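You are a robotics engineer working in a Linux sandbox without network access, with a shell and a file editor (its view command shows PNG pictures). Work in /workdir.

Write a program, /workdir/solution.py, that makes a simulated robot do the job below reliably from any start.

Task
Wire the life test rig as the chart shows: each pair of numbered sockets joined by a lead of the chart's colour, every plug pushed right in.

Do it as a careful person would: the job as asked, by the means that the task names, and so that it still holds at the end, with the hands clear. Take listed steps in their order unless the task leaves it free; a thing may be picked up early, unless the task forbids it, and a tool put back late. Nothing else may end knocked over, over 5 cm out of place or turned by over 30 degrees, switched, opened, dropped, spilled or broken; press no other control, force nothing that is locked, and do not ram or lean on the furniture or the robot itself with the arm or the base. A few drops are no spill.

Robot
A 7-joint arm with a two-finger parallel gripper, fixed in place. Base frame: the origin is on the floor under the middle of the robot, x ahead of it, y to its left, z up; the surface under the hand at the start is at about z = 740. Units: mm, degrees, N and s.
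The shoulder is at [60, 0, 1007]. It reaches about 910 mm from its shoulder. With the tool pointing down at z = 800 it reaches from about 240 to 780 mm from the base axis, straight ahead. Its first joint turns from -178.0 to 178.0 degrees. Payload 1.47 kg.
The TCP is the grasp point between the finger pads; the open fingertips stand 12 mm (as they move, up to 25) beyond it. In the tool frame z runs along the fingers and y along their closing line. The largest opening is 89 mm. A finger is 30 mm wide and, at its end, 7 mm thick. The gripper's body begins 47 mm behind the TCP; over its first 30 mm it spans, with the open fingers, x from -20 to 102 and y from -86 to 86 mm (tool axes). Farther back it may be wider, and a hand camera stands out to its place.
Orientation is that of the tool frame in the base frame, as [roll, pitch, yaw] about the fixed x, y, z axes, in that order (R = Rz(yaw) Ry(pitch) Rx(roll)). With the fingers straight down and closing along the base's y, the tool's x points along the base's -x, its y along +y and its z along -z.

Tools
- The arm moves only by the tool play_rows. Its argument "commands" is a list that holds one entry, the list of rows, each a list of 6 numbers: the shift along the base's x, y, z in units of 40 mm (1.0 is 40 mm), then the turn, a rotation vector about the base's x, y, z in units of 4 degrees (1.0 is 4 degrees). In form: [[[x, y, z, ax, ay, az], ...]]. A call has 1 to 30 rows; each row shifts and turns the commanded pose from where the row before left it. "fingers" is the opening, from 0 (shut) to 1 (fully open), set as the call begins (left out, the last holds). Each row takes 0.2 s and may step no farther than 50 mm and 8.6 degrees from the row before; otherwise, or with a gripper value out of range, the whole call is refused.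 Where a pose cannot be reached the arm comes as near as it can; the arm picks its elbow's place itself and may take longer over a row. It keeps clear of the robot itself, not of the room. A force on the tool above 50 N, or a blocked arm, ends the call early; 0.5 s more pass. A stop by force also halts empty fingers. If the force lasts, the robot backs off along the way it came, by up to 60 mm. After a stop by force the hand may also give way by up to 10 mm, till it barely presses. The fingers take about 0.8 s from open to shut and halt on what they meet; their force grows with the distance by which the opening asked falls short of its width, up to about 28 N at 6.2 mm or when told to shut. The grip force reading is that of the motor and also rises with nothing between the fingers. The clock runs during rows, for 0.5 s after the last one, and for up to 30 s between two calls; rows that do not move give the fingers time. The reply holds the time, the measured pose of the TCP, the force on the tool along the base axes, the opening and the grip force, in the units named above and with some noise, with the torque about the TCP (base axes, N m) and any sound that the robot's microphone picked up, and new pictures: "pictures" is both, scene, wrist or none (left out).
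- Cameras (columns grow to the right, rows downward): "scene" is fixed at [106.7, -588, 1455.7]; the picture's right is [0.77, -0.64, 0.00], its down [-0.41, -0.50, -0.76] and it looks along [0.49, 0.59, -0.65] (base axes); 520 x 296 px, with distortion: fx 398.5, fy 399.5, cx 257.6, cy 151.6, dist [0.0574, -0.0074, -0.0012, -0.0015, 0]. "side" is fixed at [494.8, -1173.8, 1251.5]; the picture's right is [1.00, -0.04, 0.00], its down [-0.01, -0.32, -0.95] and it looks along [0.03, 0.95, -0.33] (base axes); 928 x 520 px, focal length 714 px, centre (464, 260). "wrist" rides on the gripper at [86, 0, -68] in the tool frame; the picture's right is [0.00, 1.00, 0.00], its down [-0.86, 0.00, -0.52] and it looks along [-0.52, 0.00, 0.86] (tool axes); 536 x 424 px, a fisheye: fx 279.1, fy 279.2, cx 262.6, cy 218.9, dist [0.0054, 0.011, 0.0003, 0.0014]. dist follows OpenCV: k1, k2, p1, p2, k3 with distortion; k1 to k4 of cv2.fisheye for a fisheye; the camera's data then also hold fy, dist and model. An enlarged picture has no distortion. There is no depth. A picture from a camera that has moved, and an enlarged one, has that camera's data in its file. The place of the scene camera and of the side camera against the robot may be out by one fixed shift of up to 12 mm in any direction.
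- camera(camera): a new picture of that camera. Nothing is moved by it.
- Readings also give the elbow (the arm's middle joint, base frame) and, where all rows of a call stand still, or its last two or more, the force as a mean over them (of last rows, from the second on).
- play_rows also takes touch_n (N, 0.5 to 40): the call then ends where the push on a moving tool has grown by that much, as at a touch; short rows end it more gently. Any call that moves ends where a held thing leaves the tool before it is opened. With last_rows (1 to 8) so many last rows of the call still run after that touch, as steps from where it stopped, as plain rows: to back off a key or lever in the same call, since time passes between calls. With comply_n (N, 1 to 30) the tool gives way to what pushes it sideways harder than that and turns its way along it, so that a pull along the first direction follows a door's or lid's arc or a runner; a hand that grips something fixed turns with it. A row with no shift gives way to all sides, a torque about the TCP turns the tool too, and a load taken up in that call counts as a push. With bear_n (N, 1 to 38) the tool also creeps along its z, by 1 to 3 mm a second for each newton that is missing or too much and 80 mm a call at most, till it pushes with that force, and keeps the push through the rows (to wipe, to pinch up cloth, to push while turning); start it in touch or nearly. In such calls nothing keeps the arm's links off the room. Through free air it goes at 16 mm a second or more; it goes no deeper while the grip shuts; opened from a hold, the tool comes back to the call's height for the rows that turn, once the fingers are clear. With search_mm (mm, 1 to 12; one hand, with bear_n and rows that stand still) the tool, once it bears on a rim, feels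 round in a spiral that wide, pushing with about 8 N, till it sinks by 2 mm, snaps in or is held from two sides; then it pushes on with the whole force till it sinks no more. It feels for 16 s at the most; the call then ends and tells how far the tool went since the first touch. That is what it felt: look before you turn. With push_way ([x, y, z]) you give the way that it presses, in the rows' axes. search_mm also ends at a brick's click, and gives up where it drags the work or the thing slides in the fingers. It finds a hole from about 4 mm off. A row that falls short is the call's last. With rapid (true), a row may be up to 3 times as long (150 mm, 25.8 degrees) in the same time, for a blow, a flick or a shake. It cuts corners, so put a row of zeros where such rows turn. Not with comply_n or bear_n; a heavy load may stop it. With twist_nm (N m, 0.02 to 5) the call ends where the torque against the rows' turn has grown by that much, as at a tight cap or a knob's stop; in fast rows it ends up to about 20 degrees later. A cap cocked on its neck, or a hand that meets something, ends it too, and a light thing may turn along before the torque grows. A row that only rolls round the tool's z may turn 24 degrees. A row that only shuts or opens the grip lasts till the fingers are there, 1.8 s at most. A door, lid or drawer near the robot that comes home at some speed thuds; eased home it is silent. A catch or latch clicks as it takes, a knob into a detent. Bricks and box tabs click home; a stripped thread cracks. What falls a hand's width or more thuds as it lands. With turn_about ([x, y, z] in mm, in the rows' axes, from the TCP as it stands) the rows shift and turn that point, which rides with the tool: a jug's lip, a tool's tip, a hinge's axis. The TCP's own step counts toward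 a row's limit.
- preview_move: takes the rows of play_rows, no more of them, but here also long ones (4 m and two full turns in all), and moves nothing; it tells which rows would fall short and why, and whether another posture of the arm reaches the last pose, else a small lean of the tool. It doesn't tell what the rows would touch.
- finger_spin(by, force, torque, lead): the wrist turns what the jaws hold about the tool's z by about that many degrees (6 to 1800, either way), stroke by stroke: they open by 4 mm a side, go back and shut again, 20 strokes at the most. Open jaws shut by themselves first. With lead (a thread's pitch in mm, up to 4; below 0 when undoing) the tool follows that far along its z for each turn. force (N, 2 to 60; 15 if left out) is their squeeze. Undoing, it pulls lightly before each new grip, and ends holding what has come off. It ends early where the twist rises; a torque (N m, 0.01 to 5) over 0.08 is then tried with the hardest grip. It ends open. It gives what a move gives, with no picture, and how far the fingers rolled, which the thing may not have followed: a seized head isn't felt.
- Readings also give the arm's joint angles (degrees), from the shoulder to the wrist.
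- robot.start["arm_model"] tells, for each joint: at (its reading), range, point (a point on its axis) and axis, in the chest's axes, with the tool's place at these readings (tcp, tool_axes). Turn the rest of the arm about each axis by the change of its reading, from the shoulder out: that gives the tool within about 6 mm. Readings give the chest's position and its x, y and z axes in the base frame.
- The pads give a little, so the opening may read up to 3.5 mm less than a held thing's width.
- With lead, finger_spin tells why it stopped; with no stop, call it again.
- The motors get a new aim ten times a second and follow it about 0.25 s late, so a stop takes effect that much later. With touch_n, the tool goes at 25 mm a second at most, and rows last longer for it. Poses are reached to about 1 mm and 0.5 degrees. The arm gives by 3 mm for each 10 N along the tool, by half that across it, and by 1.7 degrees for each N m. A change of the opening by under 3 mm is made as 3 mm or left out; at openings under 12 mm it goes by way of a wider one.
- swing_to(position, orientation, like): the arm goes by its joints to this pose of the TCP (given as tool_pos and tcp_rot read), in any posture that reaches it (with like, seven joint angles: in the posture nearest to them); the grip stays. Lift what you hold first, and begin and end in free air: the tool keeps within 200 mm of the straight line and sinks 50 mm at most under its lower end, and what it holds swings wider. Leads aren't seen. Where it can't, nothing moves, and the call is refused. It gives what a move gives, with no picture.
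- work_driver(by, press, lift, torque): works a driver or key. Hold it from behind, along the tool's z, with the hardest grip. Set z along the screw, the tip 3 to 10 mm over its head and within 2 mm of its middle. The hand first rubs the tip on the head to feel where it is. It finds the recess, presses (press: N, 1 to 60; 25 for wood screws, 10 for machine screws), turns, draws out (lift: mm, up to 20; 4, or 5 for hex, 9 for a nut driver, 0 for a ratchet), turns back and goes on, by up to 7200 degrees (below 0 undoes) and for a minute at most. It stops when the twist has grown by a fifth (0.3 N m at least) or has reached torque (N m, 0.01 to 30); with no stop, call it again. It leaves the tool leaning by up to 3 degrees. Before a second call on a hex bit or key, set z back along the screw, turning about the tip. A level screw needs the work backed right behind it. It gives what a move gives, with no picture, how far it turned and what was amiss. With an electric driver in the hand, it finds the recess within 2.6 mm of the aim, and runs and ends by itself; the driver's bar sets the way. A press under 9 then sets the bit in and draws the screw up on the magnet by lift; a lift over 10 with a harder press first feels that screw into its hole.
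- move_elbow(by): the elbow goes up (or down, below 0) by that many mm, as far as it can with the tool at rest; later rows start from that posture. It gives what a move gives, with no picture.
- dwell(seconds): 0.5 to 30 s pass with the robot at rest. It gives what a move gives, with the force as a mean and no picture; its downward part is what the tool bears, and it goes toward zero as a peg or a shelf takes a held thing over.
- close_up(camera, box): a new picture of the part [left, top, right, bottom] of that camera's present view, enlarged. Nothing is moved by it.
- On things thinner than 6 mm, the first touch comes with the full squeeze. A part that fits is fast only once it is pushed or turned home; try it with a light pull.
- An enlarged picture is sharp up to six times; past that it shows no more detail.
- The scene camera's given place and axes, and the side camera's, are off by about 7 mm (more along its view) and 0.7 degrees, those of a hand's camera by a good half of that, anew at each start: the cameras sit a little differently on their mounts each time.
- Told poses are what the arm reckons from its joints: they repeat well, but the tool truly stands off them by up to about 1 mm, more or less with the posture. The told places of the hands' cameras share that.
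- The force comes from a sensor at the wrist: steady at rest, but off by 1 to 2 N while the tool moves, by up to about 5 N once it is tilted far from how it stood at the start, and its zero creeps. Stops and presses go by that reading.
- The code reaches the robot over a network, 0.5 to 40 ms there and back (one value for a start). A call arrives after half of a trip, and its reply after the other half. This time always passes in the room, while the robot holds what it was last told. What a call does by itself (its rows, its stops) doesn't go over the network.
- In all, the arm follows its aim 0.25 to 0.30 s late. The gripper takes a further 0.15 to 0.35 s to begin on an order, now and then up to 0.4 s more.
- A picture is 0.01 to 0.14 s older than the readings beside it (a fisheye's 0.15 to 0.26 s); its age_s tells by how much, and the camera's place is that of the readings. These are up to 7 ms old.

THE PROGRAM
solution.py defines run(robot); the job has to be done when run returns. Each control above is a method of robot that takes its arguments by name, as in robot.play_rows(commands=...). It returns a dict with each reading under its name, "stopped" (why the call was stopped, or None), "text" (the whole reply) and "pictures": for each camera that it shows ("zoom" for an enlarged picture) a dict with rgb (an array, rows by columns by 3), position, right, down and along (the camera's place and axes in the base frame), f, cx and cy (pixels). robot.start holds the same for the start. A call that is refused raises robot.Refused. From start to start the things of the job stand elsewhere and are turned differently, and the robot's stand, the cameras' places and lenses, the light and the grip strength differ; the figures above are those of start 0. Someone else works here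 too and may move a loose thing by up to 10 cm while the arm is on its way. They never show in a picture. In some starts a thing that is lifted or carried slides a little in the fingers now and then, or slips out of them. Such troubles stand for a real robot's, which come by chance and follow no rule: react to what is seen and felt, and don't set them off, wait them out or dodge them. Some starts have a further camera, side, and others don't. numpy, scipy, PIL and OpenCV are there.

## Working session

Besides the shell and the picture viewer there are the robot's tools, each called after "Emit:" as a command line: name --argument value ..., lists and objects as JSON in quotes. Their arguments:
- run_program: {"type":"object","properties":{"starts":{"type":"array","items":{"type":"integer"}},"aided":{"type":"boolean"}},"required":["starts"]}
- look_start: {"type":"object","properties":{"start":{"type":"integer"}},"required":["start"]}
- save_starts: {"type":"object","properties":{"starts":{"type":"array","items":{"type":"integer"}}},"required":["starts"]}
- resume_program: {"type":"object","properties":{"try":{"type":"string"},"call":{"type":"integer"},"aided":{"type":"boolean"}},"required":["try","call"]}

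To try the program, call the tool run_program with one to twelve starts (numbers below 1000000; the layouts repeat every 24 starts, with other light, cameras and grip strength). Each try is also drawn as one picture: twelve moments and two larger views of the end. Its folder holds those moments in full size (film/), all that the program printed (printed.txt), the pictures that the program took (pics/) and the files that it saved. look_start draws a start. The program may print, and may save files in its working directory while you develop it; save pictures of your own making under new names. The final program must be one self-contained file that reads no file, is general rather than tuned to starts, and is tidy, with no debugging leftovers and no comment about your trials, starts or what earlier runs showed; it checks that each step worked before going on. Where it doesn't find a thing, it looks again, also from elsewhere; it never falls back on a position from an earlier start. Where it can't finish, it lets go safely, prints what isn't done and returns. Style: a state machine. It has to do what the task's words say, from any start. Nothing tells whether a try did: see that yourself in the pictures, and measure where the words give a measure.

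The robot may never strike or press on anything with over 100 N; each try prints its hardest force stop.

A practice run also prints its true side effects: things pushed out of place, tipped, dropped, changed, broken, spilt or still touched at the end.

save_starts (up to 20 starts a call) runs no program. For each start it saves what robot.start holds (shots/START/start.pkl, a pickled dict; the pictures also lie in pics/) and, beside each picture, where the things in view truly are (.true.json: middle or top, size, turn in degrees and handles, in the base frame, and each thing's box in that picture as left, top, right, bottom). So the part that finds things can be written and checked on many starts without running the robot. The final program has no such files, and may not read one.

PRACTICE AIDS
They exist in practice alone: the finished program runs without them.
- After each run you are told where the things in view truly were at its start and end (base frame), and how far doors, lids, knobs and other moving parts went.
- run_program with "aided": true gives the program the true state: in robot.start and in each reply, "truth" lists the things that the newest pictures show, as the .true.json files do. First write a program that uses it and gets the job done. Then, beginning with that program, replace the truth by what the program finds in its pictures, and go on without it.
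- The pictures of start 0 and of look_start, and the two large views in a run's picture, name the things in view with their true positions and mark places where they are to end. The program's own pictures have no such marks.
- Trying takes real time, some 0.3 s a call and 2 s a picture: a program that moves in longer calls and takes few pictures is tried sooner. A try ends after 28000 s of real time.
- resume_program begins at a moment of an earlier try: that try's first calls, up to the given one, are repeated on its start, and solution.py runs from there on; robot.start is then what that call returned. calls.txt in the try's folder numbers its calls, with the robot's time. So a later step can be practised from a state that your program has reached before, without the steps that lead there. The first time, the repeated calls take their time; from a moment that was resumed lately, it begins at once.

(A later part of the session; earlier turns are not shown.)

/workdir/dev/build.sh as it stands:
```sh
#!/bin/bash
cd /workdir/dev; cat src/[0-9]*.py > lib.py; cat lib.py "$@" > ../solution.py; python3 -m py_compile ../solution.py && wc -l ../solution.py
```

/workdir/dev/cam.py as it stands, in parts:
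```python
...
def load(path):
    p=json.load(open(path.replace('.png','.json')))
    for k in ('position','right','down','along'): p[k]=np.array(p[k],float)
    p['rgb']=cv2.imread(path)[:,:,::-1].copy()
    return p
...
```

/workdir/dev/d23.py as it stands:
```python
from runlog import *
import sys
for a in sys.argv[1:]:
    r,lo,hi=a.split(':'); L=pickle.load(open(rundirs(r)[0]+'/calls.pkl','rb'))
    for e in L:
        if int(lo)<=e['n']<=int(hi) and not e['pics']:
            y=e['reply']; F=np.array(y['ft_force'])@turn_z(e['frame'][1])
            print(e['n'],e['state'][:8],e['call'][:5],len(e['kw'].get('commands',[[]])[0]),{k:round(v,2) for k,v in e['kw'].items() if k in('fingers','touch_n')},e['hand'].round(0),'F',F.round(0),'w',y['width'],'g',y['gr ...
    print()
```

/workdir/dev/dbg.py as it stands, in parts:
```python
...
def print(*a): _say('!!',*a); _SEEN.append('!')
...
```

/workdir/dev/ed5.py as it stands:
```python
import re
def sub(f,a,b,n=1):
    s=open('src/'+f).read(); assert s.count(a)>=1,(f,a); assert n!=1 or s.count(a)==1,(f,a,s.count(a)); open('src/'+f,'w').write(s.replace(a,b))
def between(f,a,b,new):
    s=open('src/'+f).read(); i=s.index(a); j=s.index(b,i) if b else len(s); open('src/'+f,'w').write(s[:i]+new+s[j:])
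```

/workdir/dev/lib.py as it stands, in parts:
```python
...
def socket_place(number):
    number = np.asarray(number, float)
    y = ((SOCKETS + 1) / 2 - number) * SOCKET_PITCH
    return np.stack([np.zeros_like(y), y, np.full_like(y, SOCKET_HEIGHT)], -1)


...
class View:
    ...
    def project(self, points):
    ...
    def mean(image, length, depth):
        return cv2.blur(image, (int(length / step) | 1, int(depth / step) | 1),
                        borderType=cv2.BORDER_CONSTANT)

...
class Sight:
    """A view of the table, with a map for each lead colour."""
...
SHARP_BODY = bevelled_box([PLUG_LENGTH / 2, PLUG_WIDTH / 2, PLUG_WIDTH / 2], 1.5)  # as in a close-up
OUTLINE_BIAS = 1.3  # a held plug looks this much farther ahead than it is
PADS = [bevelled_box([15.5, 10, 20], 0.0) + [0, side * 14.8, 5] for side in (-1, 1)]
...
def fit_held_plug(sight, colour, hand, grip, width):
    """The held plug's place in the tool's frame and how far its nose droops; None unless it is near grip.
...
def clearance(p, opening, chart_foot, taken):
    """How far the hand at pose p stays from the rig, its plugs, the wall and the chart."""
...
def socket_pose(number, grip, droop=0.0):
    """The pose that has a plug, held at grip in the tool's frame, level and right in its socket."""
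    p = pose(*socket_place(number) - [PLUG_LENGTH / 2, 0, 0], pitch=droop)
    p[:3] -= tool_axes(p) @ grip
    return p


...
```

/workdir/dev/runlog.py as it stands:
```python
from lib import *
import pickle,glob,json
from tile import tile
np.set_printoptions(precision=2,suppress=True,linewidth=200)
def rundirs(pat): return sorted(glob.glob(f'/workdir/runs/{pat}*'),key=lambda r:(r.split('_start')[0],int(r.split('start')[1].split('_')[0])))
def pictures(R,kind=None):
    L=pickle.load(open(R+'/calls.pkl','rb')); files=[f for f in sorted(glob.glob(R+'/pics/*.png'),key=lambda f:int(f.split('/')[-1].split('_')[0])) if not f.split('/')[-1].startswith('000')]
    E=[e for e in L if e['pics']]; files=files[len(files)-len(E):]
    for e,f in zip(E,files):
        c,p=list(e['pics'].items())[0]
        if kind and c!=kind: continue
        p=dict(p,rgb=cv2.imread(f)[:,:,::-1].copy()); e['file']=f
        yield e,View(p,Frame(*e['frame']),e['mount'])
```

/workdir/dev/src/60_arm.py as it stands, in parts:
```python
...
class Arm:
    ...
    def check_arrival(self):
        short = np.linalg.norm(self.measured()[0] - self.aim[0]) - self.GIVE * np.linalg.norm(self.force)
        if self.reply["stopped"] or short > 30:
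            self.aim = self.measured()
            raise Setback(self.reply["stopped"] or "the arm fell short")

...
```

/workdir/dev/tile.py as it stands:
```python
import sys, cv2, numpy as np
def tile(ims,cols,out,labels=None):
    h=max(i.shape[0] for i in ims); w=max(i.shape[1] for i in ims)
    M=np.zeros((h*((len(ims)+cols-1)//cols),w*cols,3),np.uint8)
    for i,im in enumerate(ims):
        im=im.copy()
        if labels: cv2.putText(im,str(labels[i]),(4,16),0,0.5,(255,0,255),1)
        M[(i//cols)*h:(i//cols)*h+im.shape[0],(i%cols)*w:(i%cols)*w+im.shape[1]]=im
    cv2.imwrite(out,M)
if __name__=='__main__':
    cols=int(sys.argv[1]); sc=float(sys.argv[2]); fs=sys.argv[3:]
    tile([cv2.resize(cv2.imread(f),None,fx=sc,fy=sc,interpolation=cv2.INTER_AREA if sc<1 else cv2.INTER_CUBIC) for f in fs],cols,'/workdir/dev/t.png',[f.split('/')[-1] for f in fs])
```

```bash
cd /workdir/dev; python3 - <<'E'
from ed5 import *
sub('60_arm.py','''        if self.reply["stopped"] or short > 30:''','''        if self.reply["stopped"] or "out of reach" in self.reply["text"] or short > 30:''')
E
./build.sh; cat > h4.py <<'E'
from runlog import *
Z=pickle.load(open('zooms.pkl','rb')); LL={}; D=[]
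for o in Z:
    if o['run'] not in LL: LL={o['run']:{e['n']:e for e in pickle.load(open(f'/workdir/runs/{o["run"]}/calls.pkl','rb'))}}
    L=LL[o['run']]; r=fit_held_plug(Sight(o['view'],o['table']),o['colour'],o['hand'],o['grip'],o['width'])
    k=o['n']+1; old=L[k]['job']['grip']
    while L[k]['state']=='insert': k+=1
    room=r and clearance(socket_pose(o['socket'],*r),23,L[k]['job']['chart_foot'],())
    if r and o['snap'] and not r[1]: D.append((r[0][0]-old[0],r[0][0]-(-15-L[k-1]['hand'][0]),r[0][2]-old[2],room))
    if r is None or room<1.5 or (r[1] and o['snap']) or old is None: print(o['run'],o['n'],o['colour'],o['width'],'snap' if o['snap'] else '',r,room,'old',old)
D=np.array(D); print(D.mean(0),D.std(0),D.min(0))
E
python3 h4.py
```

```text
1269 ../solution.py
024_start0 658 red 13.2  (array([10.31,  0.  , 19.5 ]), np.float64(-0.0)) 10.308097385188557 old None
024_start7 141 red 13.3  (array([11.84,  0.  , 19.5 ]), np.float64(-0.0)) 11.5 old None
024_start7 464 red 12.7  (array([ 3.97,  0.  , 19.2 ]), np.float64(-8.486152981528768)) -0.3659880210499189 old [ 3.38  0.   19.2 ]
024_start10 807 yellow 13.7 snap (array([ 5.95,  0.  , 20.61]), np.float64(11.268762628834837)) 5.2622366184887035 old [ 5.26  0.   23.74]
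024_start10 1134 blue 12.8  None None old [ 9.7  0.  19.5]
024_start10 1283 blue 13.2  None None old [ 6.36  0.   20.1 ]
024_start18 704 red 13.2 snap (array([ 5.31,  0.  , 18.69]), np.float64(3.855279037061827)) 4.904204451304238 old [ 5.48  0.   19.7 ]
024_start19 235 red 13.3  (array([10.33,  0.  , 19.5 ]), np.float64(0.0)) 10.332589429923686 old None
024_start19 657 red 13.3  None None old None
024_start19 734 red 13.3 snap (array([ 2.84,  0.  , 18.48]), np.float64(4.276016487996586)) 2.3830288507443775 old [ 2.99  0.   19.6 ]
024_start20 511 blue 13.3  (array([11.41,  0.  , 19.5 ]), np.float64(0.0)) 11.413222272309344 old None
024_start20 657 blue 13.3 snap (array([ 6.99,  0.  , 17.83]), np.float64(3.3106700774432776)) 6.586694086759696 old [ 7.24  0.   18.7 ]
024_start22 562 red 13.1  (array([-2.1 ,  0.  , 18.22]), np.float64(4.902906276772238)) -2.6128744992324044 old None
024_start22 589 red 13.1  (array([-1.43,  0.  , 19.5 ]), np.float64(-0.0)) -1.425327043295134 old None
024_start23 625 red 13.6  (array([10.93,  0.  , 19.35]), np.float64(0.0)) 10.929583827806447 old None
[-0.44 -2.1  -0.    5.57] [0.06 0.75 0.02 0.9 ] [-0.68 -6.49 -0.35  1.75]
```

```bash
cd /workdir/dev; sed -i 's/^OUTLINE_BIAS = 1.3/OUTLINE_BIAS = 0.9/' src/45_plugs.py; ./build.sh dbg.py; python3 -m pyflakes lib.py 2>&1 | head; rm -f zooms.pkl; df -h /workdir | tail -1
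```

```text
1328 ../solution.py
python3.13: No module named pyflakes
/dev/vda        252G  2.8G   79G   4% /
```

Emit:
run_program --starts '[24,31,34,42,43,44,46,47,1001,2002,3003,4005]'

```text
start 24: the program ran to its end; ended at 996 s after 494 calls; force stops 0; side effects: none; picture: runs/025_start24/film.png
truly, at the start (base frame, mm): red test lead middle [555.0, 446.0, 743.0]; red plug middle [536.0, 346.0, 746.0], turned -178.0 degrees; red plug middle [582.0, 348.0, 746.0], turned -178.0 degrees; red test lead middle [736.0, -84.0, 743.0]; red plug middle [686.0, 6.0, 746.0], turned 16.0 degrees; red plug middle [730.0, 18.0, 746.0], turned 16.0 degrees; red test lead middle [688.0, -314.0, 743.0]; red plug middle [632.0, -229.0, 746.0], turned 20.0 degrees; red plug middle [676.0, -213.0, 746.0], turned 20.0 degrees; yellow test lead middle [630.0, 428.0, 743.0]; yellow plug middle [661.0, 330.0, 746.0], turned -150.0 degrees; yellow plug middle [700.0, 353.0, 746.0], turned -150.0 degrees; yellow test lead middle [592.0, -147.0, 743.0]; yellow plug middle [601.0, -44.0, 746.0], turned -26.0 degrees; yellow plug middle [643.0, -64.0, 746.0], turned -26.0 degrees; yellow test lead middle [768.0, -307.0, 743.0]
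truly, at the end (base frame, mm): red test lead middle [371.0, 177.0, 750.0]; red plug middle [433.0, 259.0, 762.0], turned -84.0 degrees; red plug middle [451.0, 92.0, 762.0], turned -83.0 degrees; red test lead middle [369.0, -24.0, 750.0]; red plug middle [455.0, 50.0, 762.0], turned -84.0 degrees; red plug middle [470.0, -75.0, 762.0], turned -84.0 degrees; red test lead middle [388.0, -190.0, 750.0]; red plug middle [474.0, -117.0, 762.0], turned -84.0 degrees; red plug middle [488.0, -242.0, 762.0], turned -84.0 degrees; yellow test lead middle [378.0, -108.0, 749.0]; yellow plug middle [478.0, -159.0, 762.0], turned -84.0 degrees; yellow plug middle [465.0, -33.0, 762.0], turned -84.0 degrees; yellow test lead middle [394.0, -260.0, 748.0]; yellow plug middle [483.0, -200.0, 762.0], turned -84.0 degrees; yellow plug middle [493.0, -284.0, 762.0], turned -84.0 degrees; yellow test lead middle [360.0, 60.0, 749.0]
home 16 {} real 2083 s

start 31: the program ran to its end; ended at 1154 s after 603 calls; force stops 0; side effects: none; picture: runs/025_start31/film.png
truly, at the start (base frame, mm): red test lead middle [606.0, 364.0, 743.0]; red plug middle [585.0, 267.0, 746.0], turned 174.0 degrees; red plug middle [631.0, 263.0, 746.0], turned 175.0 degrees; red test lead middle [601.0, -190.0, 743.0]; red plug middle [564.0, -92.0, 746.0], turned -1.0 degrees; red plug middle [610.0, -93.0, 746.0], turned -1.0 degrees; red test lead middle [578.0, -350.0, 743.0]; red plug middle [588.0, -249.0, 746.0], turned -19.0 degrees; red plug middle [632.0, -263.0, 746.0], turned -18.0 degrees; yellow test lead middle [550.0, 445.0, 743.0]; yellow plug middle [560.0, 343.0, 746.0], turned -161.0 degrees; yellow plug middle [604.0, 358.0, 747.0], turned -161.0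 degrees; yellow test lead middle [610.0, -112.0, 743.0]; yellow plug middle [589.0, -13.0, 746.0], turned -1.0 degrees; yellow plug middle [635.0, -13.0, 746.0], turned -1.0 degrees; yellow test lead middle [747.0, -316.0, 743.0]
truly, at the end (base frame, mm): red test lead middle [364.0, 163.0, 751.0]; red plug middle [441.0, 246.0, 762.0], turned -89.0 degrees; red plug middle [444.0, 78.0, 762.0], turned -89.0 degrees; red test lead middle [352.0, -36.0, 750.0]; red plug middle [444.0, 36.0, 762.0], turned -89.0 degrees; red plug middle [446.0, -90.0, 762.0], turned -89.0 degrees; red test lead middle [354.0, -197.0, 750.0]; red plug middle [447.0, -132.0, 762.0], turned -89.0 degrees; red plug middle [449.0, -258.0, 762.0], turned -89.0 degrees; yellow test lead middle [352.0, -114.0, 750.0]; yellow plug middle [448.0, -174.0, 762.0], turned -89.0 degrees; yellow plug middle [445.0, -48.0, 762.0], turned -89.0 degrees; yellow test lead middle [350.0, 53.0, 749.0]; yellow plug middle [442.0, 120.0, 762.0], turned -89.0 degrees; yellow plug middle [445.0, -6.0, 762.0], turned -89.0 degrees; yellow test lead middle [352.0, -258.0, 749.0]
home 16 {'push_home': 1, 'recover': 7} real 2331 s

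start 34: the program ran to its end; ended at 1023 s after 507 calls; force stops 0; side effects: none; picture: runs/025_start34/film.png
truly, at the start (base frame, mm): red test lead middle [562.0, 462.0, 743.0]; red plug middle [588.0, 361.0, 746.0], turned -145.0 degrees; red plug middle [626.0, 387.0, 746.0], turned -145.0 degrees; red test lead middle [746.0, -30.0, 743.0]; red plug middle [705.0, 63.0, 746.0], turned 11.0 degrees; red plug middle [750.0, 72.0, 746.0], turned 11.0 degrees; red test lead middle [681.0, -238.0, 743.0]; red plug middle [626.0, -158.0, 746.0], turned 31.0 degrees; red plug middle [667.0, -134.0, 746.0], turned 28.0 degrees; yellow test lead middle [725.0, 474.0, 743.0]; yellow plug middle [727.0, 371.0, 746.0], turned -166.0 degrees; yellow plug middle [771.0, 382.0, 746.0], turned -166.0 degrees; yellow test lead middle [609.0, -97.0, 743.0]; yellow plug middle [607.0, 4.0, 746.0], turned -12.0 degrees; yellow plug middle [653.0, -4.0, 746.0], turned -11.0 degrees; yellow test lead middle [739.0, -306.0, 743.0]
truly, at the end (base frame, mm): red test lead middle [402.0, 242.0, 750.0]; red plug middle [471.0, 317.0, 762.0], turned -87.0 degrees; red plug middle [480.0, 149.0, 762.0], turned -87.0 degrees; red test lead middle [391.0, 39.0, 750.0]; red plug middle [482.0, 107.0, 762.0], turned -87.0 degrees; red plug middle [489.0, -19.0, 762.0], turned -87.0 degrees; red test lead middle [401.0, -124.0, 750.0]; red plug middle [491.0, -61.0, 762.0], turned -87.0 degrees; red plug middle [498.0, -187.0, 762.0], turned -87.0 degrees; yellow test lead middle [388.0, 119.0, 749.0]; yellow plug middle [485.0, 65.0, 762.0], turned -87.0 degrees; yellow plug middle [478.0, 191.0, 762.0], turned -87.0 degrees; yellow test lead middle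 [397.0, -46.0, 750.0]; yellow plug middle [487.0, 23.0, 762.0], turned -87.0 degrees; yellow plug middle [493.0, -103.0, 762.0], turned -87.0 degrees; yellow test lead middle [402.0, -191.0, 748.0]
home 16 {'push_home': 1} real 2123 s

start 42: the program ran to its end; ended at 963 s after 497 calls; force stops 0; side effects: none; picture: runs/025_start42/film.png
truly, at the start (base frame, mm): red test lead middle [617.0, 434.0, 743.0]; red plug middle [605.0, 333.0, 746.0], turned -174.0 degrees; red plug middle [651.0, 338.0, 746.0], turned -174.0 degrees; red test lead middle [709.0, -86.0, 743.0]; red plug middle [682.0, 12.0, 746.0], turned 2.0 degrees; red plug middle [728.0, 14.0, 746.0], turned 2.0 degrees; red test lead middle [562.0, -318.0, 743.0]; red plug middle [571.0, -217.0, 746.0], turned -18.0 degrees; red plug middle [615.0, -231.0, 746.0], turned -18.0 degrees; yellow test lead middle [718.0, 396.0, 743.0]; yellow plug middle [683.0, 300.0, 746.0], turned 173.0 degrees; yellow plug middle [728.0, 295.0, 746.0], turned 173.0 degrees; yellow test lead middle [606.0, -165.0, 743.0]; yellow plug middle [583.0, -66.0, 746.0], turned 0.0 degrees; yellow plug middle [629.0, -66.0, 746.0], turned 0.0 degrees; yellow test lead middle [704.0, -315.0, 743.0]
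truly, at the end (base frame, mm): red test lead middle [398.0, 223.0, 751.0]; red plug middle [479.0, 290.0, 762.0], turned -95.0 degrees; red plug middle [464.0, 122.0, 762.0], turned -95.0 degrees; red test lead middle [361.0, 25.0, 749.0]; red plug middle [460.0, 81.0, 762.0], turned -94.0 degrees; red plug middle [451.0, -45.0, 762.0], turned -95.0 degrees; red test lead middle [349.0, -143.0, 750.0]; red plug middle [448.0, -87.0, 762.0], turned -95.0 degrees; red plug middle [436.0, -212.0, 762.0], turned -95.0 degrees; yellow test lead middle [341.0, -205.0, 748.0]; yellow plug middle [434.0, -254.0, 762.0], turned -95.0 degrees; yellow plug middle [441.0, -171.0, 762.0], turned -95.0 degrees; yellow test lead middle [356.0, -60.0, 749.0]; yellow plug middle [455.0, -3.0, 762.0], turned -94.0 degrees; yellow plug middle [444.0, -129.0, 762.0], turned -95.0 degrees; yellow test lead middle [369.0, 108.0, 749.0]
home 16 {} real 2007 s

start 43: the program ran to its end; ended at 998 s after 505 calls; force stops 0; side effects: none; picture: runs/025_start43/film.png
truly, at the start (base frame, mm): red test lead middle [588.0, 467.0, 743.0]; red plug middle [573.0, 366.0, 746.0], turned -175.0 degrees; red plug middle [619.0, 370.0, 746.0], turned -175.0 degrees; red test lead middle [696.0, -173.0, 743.0]; red plug middle [667.0, -75.0, 747.0], turned 4.0 degrees; red plug middle [713.0, -72.0, 746.0], turned 3.0 degrees; red test lead middle [609.0, -259.0, 743.0]; red plug middle [598.0, -158.0, 746.0], turned -7.0 degrees; red plug middle [644.0, -163.0, 746.0], turned -7.0 degrees; yellow test lead middle [654.0, 413.0, 743.0]; yellow plug middle [664.0, 311.0, 746.0], turned -161.0 degrees; yellow plug middle [708.0, 326.0, 746.0], turned -161.0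 degrees; yellow test lead middle [621.0, -118.0, 743.0]; yellow plug middle [582.0, -45.0, 746.0], turned 22.0 degrees; yellow plug middle [625.0, -28.0, 746.0], turned 22.0 degrees; yellow test lead middle [711.0, -270.0, 743.0]
truly, at the end (base frame, mm): red test lead middle [368.0, 217.0, 749.0]; red plug middle [441.0, 299.0, 762.0], turned -87.0 degrees; red plug middle [449.0, 131.0, 762.0], turned -87.0 degrees; red test lead middle [360.0, 21.0, 750.0]; red plug middle [451.0, 89.0, 762.0], turned -87.0 degrees; red plug middle [457.0, -37.0, 762.0], turned -87.0 degrees; red test lead middle [369.0, -147.0, 750.0]; red plug middle [459.0, -78.0, 762.0], turned -87.0 degrees; red plug middle [466.0, -204.0, 762.0], turned -87.0 degrees; yellow test lead middle [369.0, -210.0, 748.0]; yellow plug middle [468.0, -246.0, 762.0], turned -87.0 degrees; yellow plug middle [462.0, -162.0, 762.0], turned -87.0 degrees; yellow test lead middle [365.0, 116.0, 750.0]; yellow plug middle [447.0, 173.0, 762.0], turned -87.0 degrees; yellow plug middle [452.0, 47.0, 762.0], turned -87.0 degrees; yellow test lead middle [364.0, -62.0, 750.0]
home 16 {} real 2106 s

start 44: the program ran to its end; ended at 1000 s after 482 calls; force stops 0; side effects: none; picture: runs/025_start44/film.png
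truly, at the start (base frame, mm): red test lead middle [558.0, 502.0, 743.0]; red plug middle [598.0, 408.0, 746.0], turned -142.0 degrees; red plug middle [634.0, 436.0, 746.0], turned -142.0 degrees; red test lead middle [710.0, -37.0, 743.0]; red plug middle [688.0, 63.0, 746.0], turned -1.0 degrees; red plug middle [734.0, 62.0, 746.0], turned -1.0 degrees; red test lead middle [658.0, -200.0, 743.0]; red plug middle [618.0, -106.0, 746.0], turned 10.0 degrees; red plug middle [664.0, -98.0, 746.0], turned 10.0 degrees; yellow test lead middle [706.0, 495.0, 743.0]; yellow plug middle [678.0, 396.0, 746.0], turned 177.0 degrees; yellow plug middle [724.0, 394.0, 746.0], turned 177.0 degrees; yellow test lead middle [623.0, -54.0, 743.0]; yellow plug middle [594.0, 39.0, 746.0], turned -7.0 degrees; yellow plug middle [639.0, 33.0, 746.0], turned -7.0 degrees; yellow test lead middle [780.0, -217.0, 743.0]
truly, at the end (base frame, mm): red test lead middle [385.0, 279.0, 750.0]; red plug middle [459.0, 354.0, 762.0], turned -89.0 degrees; red plug middle [462.0, 186.0, 762.0], turned -88.0 degrees; red test lead middle [371.0, 79.0, 749.0]; red plug middle [463.0, 144.0, 762.0], turned -89.0 degrees; red plug middle [467.0, 18.0, 762.0], turned -89.0 degrees; red test lead middle [376.0, -90.0, 750.0]; red plug middle [468.0, -24.0, 762.0], turned -89.0 degrees; red plug middle [471.0, -150.0, 762.0], turned -89.0 degrees; yellow test lead middle [370.0, 159.0, 749.0]; yellow plug middle [465.0, 102.0, 762.0], turned -89.0 degrees; yellow plug middle [462.0, 228.0, 762.0], turned -88.0 degrees; yellow test lead middle [380.0, -18.0, 749.0]; yellow plug middle [466.0, 60.0, 762.0], turned -88.0 degrees; yellow plug middle [468.0, -66.0, 762.0], turned -89.0 degrees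; yellow test lead middle [374.0, -150.0, 748.0]
home 16 {} real 2092 s

start 46: the program ran to its end; ended at 1057 s after 529 calls; force stops 1, the hardest at 55 N; side effects: none; picture: runs/025_start46/film.png
truly, at the start (base frame, mm): red test lead middle [583.0, 462.0, 743.0]; red plug middle [554.0, 365.0, 746.0], turned 177.0 degrees; red plug middle [600.0, 362.0, 746.0], turned 177.0 degrees; red test lead middle [735.0, -139.0, 743.0]; red plug middle [686.0, -55.0, 746.0], turned 19.0 degrees; red plug middle [730.0, -40.0, 746.0], turned 19.0 degrees; red test lead middle [594.0, -310.0, 743.0]; red plug middle [598.0, -208.0, 746.0], turned -16.0 degrees; red plug middle [643.0, -221.0, 746.0], turned -16.0 degrees; yellow test lead middle [665.0, 431.0, 743.0]; yellow plug middle [664.0, 329.0, 746.0], turned -167.0 degrees; yellow plug middle [709.0, 339.0, 746.0], turned -167.0 degrees; yellow test lead middle [608.0, -124.0, 743.0]; yellow plug middle [584.0, -25.0, 746.0], turned 0.0 degrees; yellow plug middle [630.0, -24.0, 746.0], turned 0.0 degrees; yellow test lead middle [818.0, -271.0, 743.0]
truly, at the end (base frame, mm): red test lead middle [410.0, 13.0, 753.0]; red plug middle [459.0, 73.0, 762.0], turned -85.0 degrees; red plug middle [469.0, -53.0, 762.0], turned -85.0 degrees; red test lead middle [362.0, 190.0, 748.0]; red plug middle [442.0, 282.0, 762.0], turned -85.0 degrees; red plug middle [455.0, 115.0, 762.0], turned -86.0 degrees; red test lead middle [384.0, -165.0, 750.0]; red plug middle [472.0, -95.0, 762.0], turned -85.0 degrees; red plug middle [482.0, -220.0, 762.0], turned -86.0 degrees; yellow test lead middle [385.0, -229.0, 748.0]; yellow plug middle [486.0, -262.0, 762.0], turned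 -85.0 degrees; yellow plug middle [478.0, -178.0, 762.0], turned -85.0 degrees; yellow test lead middle [376.0, -83.0, 749.0]; yellow plug middle [465.0, -11.0, 762.0], turned -85.0 degrees; yellow plug middle [474.0, -137.0, 762.0], turned -86.0 degrees; yellow test lead middle [412.0, 100.0, 748.0]
home 16 {'push_home': 1, 'inspect_plug': 1, 'recover': 1} real 2190 s

start 47: the program ran to its end; ended at 984 s after 473 calls; force stops 0; side effects: none; picture: runs/025_start47/film.png
truly, at the start (base frame, mm): red test lead middle [667.0, -183.0, 743.0]; red plug middle [601.0, -261.0, 746.0], turned 155.0 degrees; red plug middle [643.0, -281.0, 746.0], turned 155.0 degrees; red test lead middle [313.0, -614.0, 743.0]; red plug middle [381.0, -534.0, 746.0], turned -60.0 degrees; red plug middle [404.0, -574.0, 746.0], turned -60.0 degrees; red test lead middle [157.0, -654.0, 743.0]; red plug middle [244.0, -597.0, 746.0], turned -75.0 degrees; red plug middle [255.0, -641.0, 746.0], turned -75.0 degrees; yellow test lead middle [752.0, -259.0, 743.0]; yellow plug middle [664.0, -311.0, 746.0], turned 134.0 degrees; yellow plug middle [696.0, -344.0, 746.0], turned 134.0 degrees; yellow test lead middle [372.0, -551.0, 743.0]; yellow plug middle [417.0, -465.0, 746.0], turned -32.0 degrees; yellow plug middle [456.0, -489.0, 746.0], turned -32.0 degrees; yellow test lead middle [289.0, -773.0, 743.0]
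truly, at the end (base frame, mm): red test lead middle [281.0, -290.0, 750.0]; red plug middle [367.0, -312.0, 762.0], turned -137.0 degrees; red plug middle [276.0, -399.0, 762.0], turned -136.0 degrees; red test lead middle [394.0, -162.0, 750.0]; red plug middle [518.0, -166.0, 762.0], turned -136.0 degrees; red plug middle [397.0, -282.0, 762.0], turned -136.0 degrees; red test lead middle [132.0, -409.0, 749.0]; red plug middle [246.0, -428.0, 762.0], turned -136.0 degrees; red plug middle [155.0, -516.0, 762.0], turned -136.0 degrees; yellow test lead middle [88.0, -446.0, 749.0]; yellow plug middle [125.0, -544.0, 762.0], turned -136.0 degrees; yellow plug middle [186.0, -487.0, 762.0], turned -136.0 degrees; yellow test lead middle [322.0, -227.0, 749.0]; yellow plug middle [428.0, -254.0, 762.0], turned -136.0 degrees; yellow plug middle [337.0, -341.0, 762.0], turned -136.0 degrees; yellow test lead middle [234.0, -375.0, 751.0]
home 16 {} real 2027 s

start 1001: the program ran to its end; ended at 1001 s after 476 calls; force stops 0; side effects: none; picture: runs/025_start1001/film.png
truly, at the start (base frame, mm): red test lead middle [748.0, -139.0, 743.0]; red plug middle [665.0, -199.0, 746.0], turned 139.0 degrees; red plug middle [700.0, -229.0, 746.0], turned 139.0 degrees; red test lead middle [374.0, -611.0, 743.0]; red plug middle [454.0, -547.0, 746.0], turned -65.0 degrees; red plug middle [474.0, -589.0, 746.0], turned -65.0 degrees; red test lead middle [210.0, -634.0, 743.0]; red plug middle [275.0, -556.0, 746.0], turned -53.0 degrees; red plug middle [303.0, -593.0, 746.0], turned -53.0 degrees; yellow test lead middle [811.0, -239.0, 743.0]; yellow plug middle [714.0, -270.0, 746.0], turned 121.0 degrees; yellow plug middle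 [737.0, -310.0, 746.0], turned 121.0 degrees; yellow test lead middle [335.0, -555.0, 744.0]; yellow plug middle [395.0, -481.0, 746.0], turned -66.0 degrees; yellow plug middle [414.0, -523.0, 746.0], turned -66.0 degrees; yellow test lead middle [273.0, -749.0, 743.0]
truly, at the end (base frame, mm): red test lead middle [433.0, -143.0, 749.0]; red plug middle [542.0, -145.0, 762.0], turned -137.0 degrees; red plug middle [420.0, -261.0, 762.0], turned -136.0 degrees; red test lead middle [278.0, -265.0, 749.0]; red plug middle [389.0, -289.0, 762.0], turned -136.0 degrees; red plug middle [297.0, -376.0, 762.0], turned -137.0 degrees; red test lead middle [156.0, -381.0, 750.0]; red plug middle [267.0, -405.0, 762.0], turned -136.0 degrees; red plug middle [176.0, -492.0, 762.0], turned -137.0 degrees; yellow test lead middle [108.0, -423.0, 748.0]; yellow plug middle [145.0, -521.0, 762.0], turned -137.0 degrees; yellow plug middle [206.0, -463.0, 762.0], turned -137.0 degrees; yellow test lead middle [213.0, -338.0, 749.0]; yellow plug middle [328.0, -348.0, 762.0], turned -137.0 degrees; yellow plug middle [236.0, -434.0, 762.0], turned -137.0 degrees; yellow test lead middle [374.0, -228.0, 752.0]
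home 16 {} real 2079 s

start 2002: the program ran to its end; ended at 1004 s after 496 calls; force stops 0; side effects: none; picture: runs/025_start2002/film.png
truly, at the start (base frame, mm): red test lead middle [562.0, 462.0, 743.0]; red plug middle [588.0, 361.0, 746.0], turned -145.0 degrees; red plug middle [626.0, 387.0, 746.0], turned -145.0 degrees; red test lead middle [746.0, -30.0, 743.0]; red plug middle [705.0, 64.0, 746.0], turned 11.0 degrees; red plug middle [750.0, 72.0, 746.0], turned 11.0 degrees; red test lead middle [681.0, -238.0, 743.0]; red plug middle [626.0, -157.0, 746.0], turned 31.0 degrees; red plug middle [667.0, -134.0, 746.0], turned 28.0 degrees; yellow test lead middle [725.0, 474.0, 743.0]; yellow plug middle [726.0, 372.0, 746.0], turned -166.0 degrees; yellow plug middle [771.0, 382.0, 746.0], turned -166.0 degrees; yellow test lead middle [609.0, -97.0, 743.0]; yellow plug middle [607.0, 4.0, 746.0], turned -12.0 degrees; yellow plug middle [653.0, -3.0, 746.0], turned -11.0 degrees; yellow test lead middle [739.0, -306.0, 743.0]
truly, at the end (base frame, mm): red test lead middle [401.0, 242.0, 751.0]; red plug middle [471.0, 317.0, 762.0], turned -87.0 degrees; red plug middle [479.0, 149.0, 762.0], turned -87.0 degrees; red test lead middle [391.0, 39.0, 750.0]; red plug middle [482.0, 107.0, 762.0], turned -87.0 degrees; red plug middle [488.0, -19.0, 762.0], turned -87.0 degrees; red test lead middle [401.0, -124.0, 750.0]; red plug middle [491.0, -61.0, 762.0], turned -87.0 degrees; red plug middle [498.0, -187.0, 762.0], turned -87.0 degrees; yellow test lead middle [388.0, 119.0, 749.0]; yellow plug middle [485.0, 65.0, 762.0], turned -87.0 degrees; yellow plug middle [478.0, 191.0, 762.0], turned -86.0 degrees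; yellow test lead middle [396.0, -46.0, 749.0]; yellow plug middle [485.0, 23.0, 762.0], turned -87.0 degrees; yellow plug middle [493.0, -103.0, 762.0], turned -87.0 degrees; yellow test lead middle [401.0, -191.0, 748.0]
home 16 {} real 2067 s

start 3003: the program ran to its end; ended at 975 s after 488 calls; force stops 0; side effects: none; picture: runs/025_start3003/film.png
truly, at the start (base frame, mm): red test lead middle [567.0, 423.0, 744.0]; red plug middle [580.0, 321.0, 746.0], turned -160.0 degrees; red plug middle [623.0, 338.0, 747.0], turned -160.0 degrees; red test lead middle [705.0, -141.0, 743.0]; red plug middle [687.0, -41.0, 746.0], turned -3.0 degrees; red plug middle [733.0, -43.0, 746.0], turned -3.0 degrees; red test lead middle [648.0, -309.0, 743.0]; red plug middle [607.0, -216.0, 746.0], turned 11.0 degrees; red plug middle [652.0, -207.0, 746.0], turned 11.0 degrees; yellow test lead middle [607.0, 354.0, 743.0]; yellow plug middle [611.0, 251.0, 746.0], turned -165.0 degrees; yellow plug middle [655.0, 264.0, 746.0], turned -165.0 degrees; yellow test lead middle [579.0, -144.0, 743.0]; yellow plug middle [587.0, -40.0, 746.0], turned -25.0 degrees; yellow plug middle [629.0, -60.0, 746.0], turned -25.0 degrees; yellow test lead middle [699.0, -370.0, 744.0]
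truly, at the end (base frame, mm): red test lead middle [375.0, 164.0, 748.0]; red plug middle [448.0, 246.0, 762.0], turned -87.0 degrees; red plug middle [456.0, 78.0, 762.0], turned -87.0 degrees; red test lead middle [375.0, -199.0, 750.0]; red plug middle [466.0, -132.0, 762.0], turned -87.0 degrees; red plug middle [472.0, -258.0, 762.0], turned -87.0 degrees; red test lead middle [368.0, -32.0, 750.0]; red plug middle [458.0, 36.0, 762.0], turned -87.0 degrees; red plug middle [464.0, -90.0, 762.0], turned -87.0 degrees; yellow test lead middle [362.0, 51.0, 751.0]; yellow plug middle [460.0, -6.0, 762.0], turned -87.0 degrees; yellow plug middle [454.0, 120.0, 762.0], turned -87.0 degrees; yellow test lead middle [377.0, -269.0, 748.0]; yellow plug middle [470.0, -216.0, 762.0], turned -87.0 degrees; yellow plug middle [474.0, -300.0, 762.0], turned -87.0 degrees; yellow test lead middle [371.0, -117.0, 749.0]
home 16 {} real 2020 s

start 4005: the program ran to its end; ended at 974 s after 469 calls; force stops 0; side effects: none; picture: runs/025_start4005/film.png
truly, at the start (base frame, mm): red test lead middle [605.0, 522.0, 743.0]; red plug middle [564.0, 429.0, 746.0], turned 169.0 degrees; red plug middle [609.0, 420.0, 746.0], turned 169.0 degrees; red test lead middle [700.0, -59.0, 743.0]; red plug middle [692.0, 43.0, 746.0], turned -9.0 degrees; red plug middle [737.0, 36.0, 746.0], turned -9.0 degrees; red test lead middle [589.0, -210.0, 743.0]; red plug middle [597.0, -109.0, 746.0], turned -17.0 degrees; red plug middle [641.0, -123.0, 746.0], turned -17.0 degrees; yellow test lead middle [692.0, 476.0, 743.0]; yellow plug middle [712.0, 376.0, 746.0], turned -156.0 degrees; yellow plug middle [753.0, 394.0, 746.0], turned -156.0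 degrees; yellow test lead middle [575.0, -18.0, 743.0]; yellow plug middle [580.0, 85.0, 746.0], turned -18.0 degrees; yellow plug middle [624.0, 70.0, 746.0], turned -18.0 degrees; yellow test lead middle [720.0, -267.0, 743.0]
truly, at the end (base frame, mm): red test lead middle [375.0, 272.0, 751.0]; red plug middle [444.0, 348.0, 762.0], turned -88.0 degrees; red plug middle [452.0, 180.0, 762.0], turned -88.0 degrees; red test lead middle [362.0, 71.0, 750.0]; red plug middle [454.0, 139.0, 762.0], turned -88.0 degrees; red plug middle [459.0, 13.0, 762.0], turned -88.0 degrees; red test lead middle [369.0, -97.0, 750.0]; red plug middle [460.0, -29.0, 762.0], turned -88.0 degrees; red plug middle [464.0, -155.0, 762.0], turned -88.0 degrees; yellow test lead middle [359.0, 152.0, 749.0]; yellow plug middle [456.0, 97.0, 762.0], turned -88.0 degrees; yellow plug middle [449.0, 222.0, 762.0], turned -87.0 degrees; yellow test lead middle [365.0, -15.0, 749.0]; yellow plug middle [456.0, 55.0, 762.0], turned -88.0 degrees; yellow plug middle [462.0, -71.0, 762.0], turned -88.0 degrees; yellow test lead middle [368.0, -157.0, 749.0]
home 16 {} real 1999 s
```

```bash
cd /workdir/dev; python3 chain.py 1800 025_start31 025_start46 2>/dev/null; grep -B8 -A8 "passed its limit" ../runs/025_start46/trace.txt | cut -c1-170 | head -24; grep -h -B2 -A1 'push_home' ../runs/025_start3[14]/trace.txt | cut -c1-170; grep -c droop ../runs/025*/trace.txt | tr '\n' ' '
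```

```text
025_start31 !calibr:views of sockets; !find_r:row of sockets i; !calibr:views of sockets; !calibr:views of sockets; !find_r:row of sockets i; !calibr:views of sockets; !find_r:row of sockets i; CH#137 y16(268,-244,h117,c0); INS 16; 2nd#165 y16(-81,-90,h65,c0); INS 14; CH#199 r15(172,-289,h70,c0); INS 15; 2nd#228 r15(-90,-59,h65,c0); INS 12; CH#261 y13(111,336,h-74,c0); INS 13; 2nd#286 y13(-91,31,h69,c0); INS 10; CH#316 r11(157,-119,h89,c0); INS 11; 2nd#340 r11(-101,108,h63,c0); INS 8; CH#370 y9(183,-40,h88,c0); INS 9; 2nd#397 y9(-84,191,h66,c0); INS 6; CH#424 r7(185,253,h-97,c0); INS 7; 2nd#449 r7(-112,320,h78,c0); INS 3; CH#479 g5(198,64,h-76,c0); INS 5; 2nd#506 g5(-88,343,h60,c0); INS 2; CH#539 b4(157,87,h-124,c0); INS 4; push 4; 2nd#581 b4(-88,334,h146,c0); INS 1; !All le:All leads are wi 

025_start46 CH#37 y16(218,269,h-81,c0); INS 16; 2nd#62 y16(-85,-96,h66,c0); INS 14; CH#94 r15(150,-295,h69,c0); INS 15; push 15; 2nd#135 r15(-84,-59,h68,c0); INS 12; CH#168 y13(156,-98,h86,c0); INS 13; 2nd#194 y13(-85,24,h66,c0); INS 10; CH#227 r11(158,307,h-99,c0); INS 11; !insert:force on tool pa; insp 11:0.0; 2nd#271 r11(-105,152,h84,c0); INS 8; CH#304 y9(270,-276,h111,c0); INS 9; 2nd#330 y9(-99,230,h93,c0); INS 6; CH#360 r7(257,-121,h105,c0); INS 7; 2nd#386 r7(-80,274,h73,c0); INS 3; CH#417 b4(181,118,h-82,c0); INS 4; 2nd#442 b4(-99,393,h130,c0); INS 1; CH#473 g5(165,18,h-69,c0); INS 5; 2nd#499 g5(-73,358,h162,c0); INS 2; !All le:All leads are wi 

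#213-213 t=418 withdraw 
#214-221 t=430 survey gaps 10:0.0 12:0.0 13:1.0 14:0.5 15:0.0 16:0.0
#222-227 t=439 choose_link ('red', 8, 11) plug [158.2 307.2] h=-99 d=0.8 clut=0 top=True roll=0.0
#228-230 t=447 look_closely ('red', 8, 11) plug [158.4 307.2] h=-98 d=1.2 clut=0 top=False roll=0.0
#231-233 t=452 grasp w=12.9 z=26.8 J [ 40  -7 125]
#234-237 t=479 carry_lead 
#238-239 t=484 bring_plug 
   #246  | snap  [-21.7, -2.2, 0.9]
   #247 in row 3: the force on the tool passed its limit at 55 N (the  | None  [-4.1, 0.7, -0.6]
#240-247 t=509 insert 11 at [ 6.5  0.5  2.6  0.7  4.2 -0.6] Fmax -26 J [ 44 -51 -34]
!! insert: stopped in row 3: the force on the tool passed its limit at 55 N (the readings are from after the stop); the commanded pose is now the measured one
#248-249 t=513 recover 
#250-257 t=524 survey gaps 10:0.0 11:0.0 12:0.0 13:0.0 14:0.0 15:0.0 16:0.0
#258-260 t=529 inspect_plug gaps 11:0.0
#261-268 t=539 survey gaps 10:0.5 11:0.5 12:0.5 13:0.5 14:0.5 15:0.5 16:0.5
#269-268 t=539 choose_link ('red', 8, 11) plug [158.4 307.2] h=-98 d=1.2 clut=0 top=False roll=0.0
#269-271 t=543 find_second_plug ('red', 8, 11) plug [-104.6  152.3] h=84 d=1.0 clut=0 top=True roll=0.0
#272-274 t=548 look_closely ('red', 8, 11) plug [-104.9  151.8] h=84 d=1.2 clut=0 top=False roll=0.0
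#275-277 t=553 grasp w=13.3 z=26.1 J [ 43 -10 -57]
#552-562 t=1085 insert 4 at [-5.3 -0.4  0.2  2.1  0.6 -0.2] Fmax -32 J [ 51 -20  23]
   #576  | snap  [-30.9, -1.3, 1.0]
#563-577 t=1101 push_home 4 at [ 0.2 -0.   0.6  0.7 -0.9 -0.1] Fmax -31
#578-578 t=1103 withdraw 
--
#227-237 t=488 insert 11 at [-5.2 -0.4 -0.4 -0.3  0.2 -0.5] Fmax -28 J [ 34 -36 -15]
   #248  | snap  [-16.2, 0.0, -0.2]
#238-249 t=502 push_home 11 at [-0.2 -0.4  1.4 -0.2 -0.1  0.5] Fmax -20
#250-250 t=503 withdraw 
../runs/025_start1001/trace.txt:0 ../runs/025_start2002/trace.txt:1 ../runs/025_start24/trace.txt:0 ../runs/025_start3003/trace.txt:1 ../runs/025_start31/trace.txt:2 ../runs/025_start34/trace.txt:0 ../runs/025_start4005/trace.txt:1 ../runs/025_start42/trace.txt:0 ../runs/025_start43/trace.txt:1 ../runs/025_start44/trace.txt:0 ../runs/025_start46/trace.txt:0 ../runs/025_start47/trace.txt:2 
```

```bash
cd /workdir/dev; cat src/30_rig.py; head -32 ../runs/025_start31/trace.txt | cut -c1-150; sed -i "s/ if 0 else '')/ if 1 else '')/" d23.py; python3 d23.py 025_start46:236:249
```

```text
# ---------------------------------------------------------------- seeing the rig

def tint_and_light(rgb, blur):
    """Log colour ratios (red and blue against green) and log brightness."""
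    rgb = cv2.GaussianBlur(rgb.astype(np.float32), (0, 0), blur) + 2
    return np.log(rgb[..., [0, 2]] / rgb[..., [1]]), np.log(rgb[..., 1])


def table_and_grey(view):
    """Maps of how much each pixel is like the table, like the rig's case, and valid."""
    tint, light = tint_and_light(view.rgb, 1.0)
    warmth = tint[..., 0] - tint[..., 1]
    lit = light > np.log(50)
    low, high = np.percentile(warmth[lit], [75, 92])
    sample = lit & (warmth > low) & (warmth < high)
    table_tint, table_light = np.median(tint[sample], 0), np.median(light[sample])
    table = np.exp(-((tint - table_tint) ** 2).sum(-1) / 0.15 ** 2) * (light > table_light - 0.7)
    grey = (np.clip((np.median(warmth[sample]) - warmth) / 0.2, 0, 1)
            * np.clip((light - table_light) / 0.2 + 1, 0, 1))
    return np.dstack([table, grey, np.ones_like(grey)]).astype(np.float32)


def guess_rig(pictures):
    """The rough frame of the rig: a long grey bar with table on both sides."""
    def mean(image, length, depth):
        return cv2.blur(image, (int(length / step) | 1, int(depth / step) | 1),
                        borderType=cv2.BORDER_CONSTANT)

    step = 6.0
    xs, ys = np.arange(150, 850, step), np.arange(-800, 800, step)
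    flank_gap, end_gap = int(80 / step), int((RIG_LENGTH / 2 + 30) / step)
    views = [View(picture, Frame()) for picture in pictures]
    maps = [table_and_grey(view) for view in views]
    found = []
    for yaw in np.arange(-90, 90, 1.5):
        axes = turn_z(yaw)
        points = plane([0, 0, TABLE_Z + 30], axes[:, 0], axes[:, 1], xs, ys)
        seen = sum(view.sample(image, points) for view, image in zip(views, maps))
        table, grey = (seen[..., i] / np.maximum(seen[..., 2], 1) for i in (0, 1))
        flank, end = mean(table, RIG_LENGTH, 30), mean(table - grey, 30, RIG_DEPTH)
        score = (mean(grey - table, RIG_LENGTH, RIG_DEPTH)
                 + np.minimum(np.roll(flank, flank_gap, 0), np.roll(flank, -flank_gap, 0))
                 + 0.05 * (np.roll(end, end_gap, 1) + np.roll(end, -end_gap, 1)))
        i, j = np.unravel_index(score.argmax(), score.shape)
        found.append((score[i, j], yaw, xs[i] - RIG_DEPTH / 2, ys[j]))
    _, yaw, x, y = max(found)
    return Frame(turn_z(yaw) @ [x, y, TABLE_Z], yaw)


def dark_discs(grey, radius, contrast):
    """Centres (column, row) of dark discs of about this radius on a light ground, darkest first."""
    reach = int(radius * 1.6)
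    offsets = np.mgrid[-reach:reach + 1, -reach:reach + 1]
    distance = np.hypot(*offsets)
    core, ring = distance < radius * 0.85, (distance > radius * 1.2) & (distance <= reach)
    inside, around = (cv2.filter2D(grey, -1, (k / k.sum()).astype(np.float32)) for k in (core, ring))
    depth = (around - inside) / (around + 10)
    peaks = (depth == cv2.dilate(depth, core.astype(np.uint8))) & (depth > contrast)
    centres = []
    for row, column in np.argwhere(peaks)[np.argsort(-depth[peaks])]:
        centre = np.array([column, row], float)
        for _ in range(3):
            patch = cv2.getRectSubPix(grey, (2 * reach + 1,) * 2, tuple(centre))
            weight = np.clip((around[row, column] - patch) / (around - inside)[row, column], 0.2, 0.8)
            weight = (weight - 0.2) * (distance < radius * 1.25) + 1e-9
            centre += (offsets[::-1] * weight).sum((1, 2)) / weight.sum()
        centres.append(centre)
    return np.array(centres).reshape(-1, 2)


def socket_marks(view, slack):
    """Points on the panel's plane that look like sockets, up to slack off their row."""
    zs = np.arange(SOCKET_HEIGHT - slack - 15, SOCKET_HEIGHT + slack + 15)
    ys = np.arange(-RIG_LENGTH / 2 - 2 * slack, RIG_LENGTH / 2 + 2 * slack)
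    grey = view.sample(view.rgb.mean(2).astype(np.float32), plane([0, 0, 0], [0, 0, 1], [0, 1, 0], zs, ys))
    discs = dark_discs(grey, 8.0, 0.25)
    return np.c_[np.zeros(len(discs)), discs + [ys[0], zs[0]]]


def match_socket_row(view):
    """The shift and yaw that bring the frame onto the row of all sockets, or None."""
    marks = view.at_height(socket_marks(view, 70), SOCKET_HEIGHT)
    marks = marks[np.abs(marks[:, 0]) < 90]
    best = (SOCKETS - 3, None)
    for left, right in itertools.permutations(marks, 2):
        span = left - right
        scale = np.linalg.norm(span) / ((SOCKETS - 1) * SOCKET_PITCH)
        if span[1] < 0.98 * np.linalg.norm(span) or abs(scale - 1) > 0.055:
            continue
        miss = np.linalg.norm(np.linspace(left, right, SOCKETS)[:, None] - marks, axis=-1).min(1)
        score = np.exp(-(miss / 9) ** 2).sum()
        if score > best[0]:
            middle = view.place + ((left + right) / 2 - view.place) / scale
            best = (score, (middle * [1, 1, 0], np.degrees(np.arctan2(-span[0], span[1]))))
    return best[1]


def sight_sockets(view, slack):
    """The nearer sockets that have a mark within slack, and the pixels of those marks."""
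    marks, pairs = socket_marks(view, slack), []
    for place in socket_place(np.arange(1, SOCKETS + 1)):
        near = marks[(np.abs(marks - place) < [1, min(slack, SOCKET_PITCH / 2), slack]).all(1)]
        if len(near) and np.linalg.norm(place - view.place) < 380:
            pairs.append([*place, *view.project(near[0])])
    return np.hsplit(np.reshape(pairs, (-1, 5)), [3])


def fit_rig_and_mount(pictures, frame):
    """Refine the rig's frame and the wrist camera's mount from views of the sockets.

    Returns None unless the pictures agree and show each end of the row twice."""
    def views(x):
        return [View(picture, frame.moved(x[6:9], x[9]), x[:6]) for picture in pictures]

    def misses(x):
        return np.concatenate([view.project(places) - pixels for view, (places, pixels) in zip(views(x), seen)])

    def residuals(x):
        return np.r_[misses(x).ravel() / 0.4, x[:3] / [4, 4, 7], x[3:6] / 0.5, x[8] / 0.3]

    x = np.zeros(10)
    for slack, loss in ((40, "soft_l1"), (14, "soft_l1"), (6, "cauchy")):
        seen = [sight_sockets(view, slack) for view in views(x)]
        x = least_squares(residuals, x, loss=loss, f_scale=2.0).x
    good = np.linalg.norm(misses(x), axis=1) < 1.5
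    found = np.sort(np.concatenate([places for places, _ in seen])[good, 1])
    if len(found) < max(4 * len(pictures), 0.6 * len(good)) or found[-2] - found[1] < (SOCKETS - 1) * SOCKET_PITCH:
        return None
    return frame.moved([x[6], x[7], 0.0], x[9]), x[:6]


#1-4 t=3 find_rig 
#5-16 t=24 calibrate 
!! calibrate: the views of the sockets don't agree
#17-18 t=27 recover 
#19-23 t=32 find_rig 
!! find_rig: the row of sockets isn't seen
#24-25 t=34 recover 
#26-31 t=38 find_rig 
#32-43 t=60 calibrate 
!! calibrate: the views of the sockets don't agree
#44-45 t=63 recover 
#46-51 t=66 find_rig 
#52-63 t=86 calibrate 
!! calibrate: the views of the sockets don't agree
#64-65 t=90 recover 
#66-70 t=94 find_rig 
!! find_rig: the row of sockets isn't seen
#71-72 t=96 recover 
#73-78 t=104 find_rig 
#79-90 t=125 calibrate 
!! calibrate: the views of the sockets don't agree
#91-92 t=128 recover 
#93-97 t=133 find_rig 
!! find_rig: the row of sockets isn't seen
#98-99 t=135 recover 
#100-105 t=143 find_rig 
#106-117 t=164 calibrate 
#118-120 t=172 touch_table [451.3  15.3 739.8] 1.07 [ 0.1  1.9 -5.9  0.1 -0.2 -0.3]
#121-125 t=182 read_chart 
#126-131 t=190 survey 
#132-137 t=200 choose_link ('yellow', 14, 16) plug [ 268.1 -244.5] h=117 d=1.2 clut=0 top=True roll=0.0
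#138-140 t=209 look_closely ('yellow', 14, 16) plug [ 267.8 -245.3] h=118 d=1.6 clut=0 top=False roll=0.0
236 carry_le play_ 3 {} [-85. 170. 430. -90.   0.  -0.] F [-0. -0. -0.] w 12.9 g 27.3  [ 42 -16  -6 100  -2  96 122]
237 carry_le play_ 26 {} [-84. 170. 430. -90.   0.  -0.] F [-0. -0. -0.] w 12.9 g 27.1  [ 28 -11 -42 154 -13  35  82]
238 bring_pl play_ 21 {} [ -85. -125.   79.  -90.    0.   -0.] F [-0. -0. -0.] w 13.3 g 26.9  [ 57  -3 -67 150  -6  31  -9]
240 insert play_ 3 {} [ -55. -104.   61.   -0.   -0.   -0.] F [-0. -0.  0.] w 13.3 g 26.4  [ 56   7 -63 149  14  28 -23]
241 insert play_ 4 {} [ -49. -104.   42.   -0.   -0.   -0.] F [-0. -0. -0.] w 13.3 g 26.9  [ 54  10 -61 147  17  29 -26]
242 insert play_ 4 {} [ -41. -104.   42.   -0.   -0.   -0.] F [-12.  -1.   2.] w 13.3 g 27.2  [ 45  14 -53 141  24  36 -32]
243 insert play_ 2 {} [ -26. -106.   42.    0.    3.   -2.] F [-17.  -0.   5.] w 13.3 g 26.5  [ 46  13 -53 142  24  34 -32]
244 insert play_ 2 {} [ -26. -106.   42.    0.    3.   -1.] F [-24.  -0.   8.] w 12.9 g 26.7  [ 45  13 -53 142  25  34 -33]
245 insert play_ 2 {} [ -26. -106.   42.    0.    3.   -1.] F [-26.   0.   5.] w 12.9 g 26.3  [ 45  13 -53 143  24  33 -33]
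246 insert play_ 2 {} [ -26. -106.   41.    0.    3.   -0.] F [-22.  -0.   1.] w 12.9 g 27.6  [ 45  13 -52 142  25  33 -33]
247 insert play_ 4 {'fingers': 0.26} [ -22. -106.   42.    0.    3.   -0.] F [-4.  1. -1.] w 21.8 g 0.4 stopped in row 3: the force on the tool passed its limit at  [ 44  14 -51 140  26  36 -34]
248 recover play_ 3 {'fingers': 0.26} [ -15. -104.   45.    1.    4.   -1.] F [-5.  4.  2.] w 22.4 g 0.0  [ 44  14 -51 140  26  35 -34]
249 recover play_ 9 {} [ -15. -104.   45.    1.    4.   -1.] F [-0. -0. -0.] w 23.1 g 0.1  [ 47 -17 -52 132 -15  60   0]
```

```bash
cd /workdir/dev; cat > d26.py <<'E'
from runlog import *
import sys
R=rundirs(sys.argv[1])[0]; P=[(e,v) for e,v in pictures(R) if e['state'] in('find_rig','calibrate')][:int(sys.argv[2])]
ims=[]
for e,v in P:
    im=v.rgb[:,:,::-1].copy()
    for u in v.project(socket_place(np.arange(1,17))): cv2.circle(im,tuple(np.clip(u,-999,9999).round().astype(int).tolist()),3,(255,0,255),1)
    ims.append(cv2.resize(im,(536,424)))
tile(ims,4,'t.png',[f'#{e["n"]} {e["state"]}' for e,v in P])
E
python3 d26.py 025_start31 12
```

```text
(no output)
```

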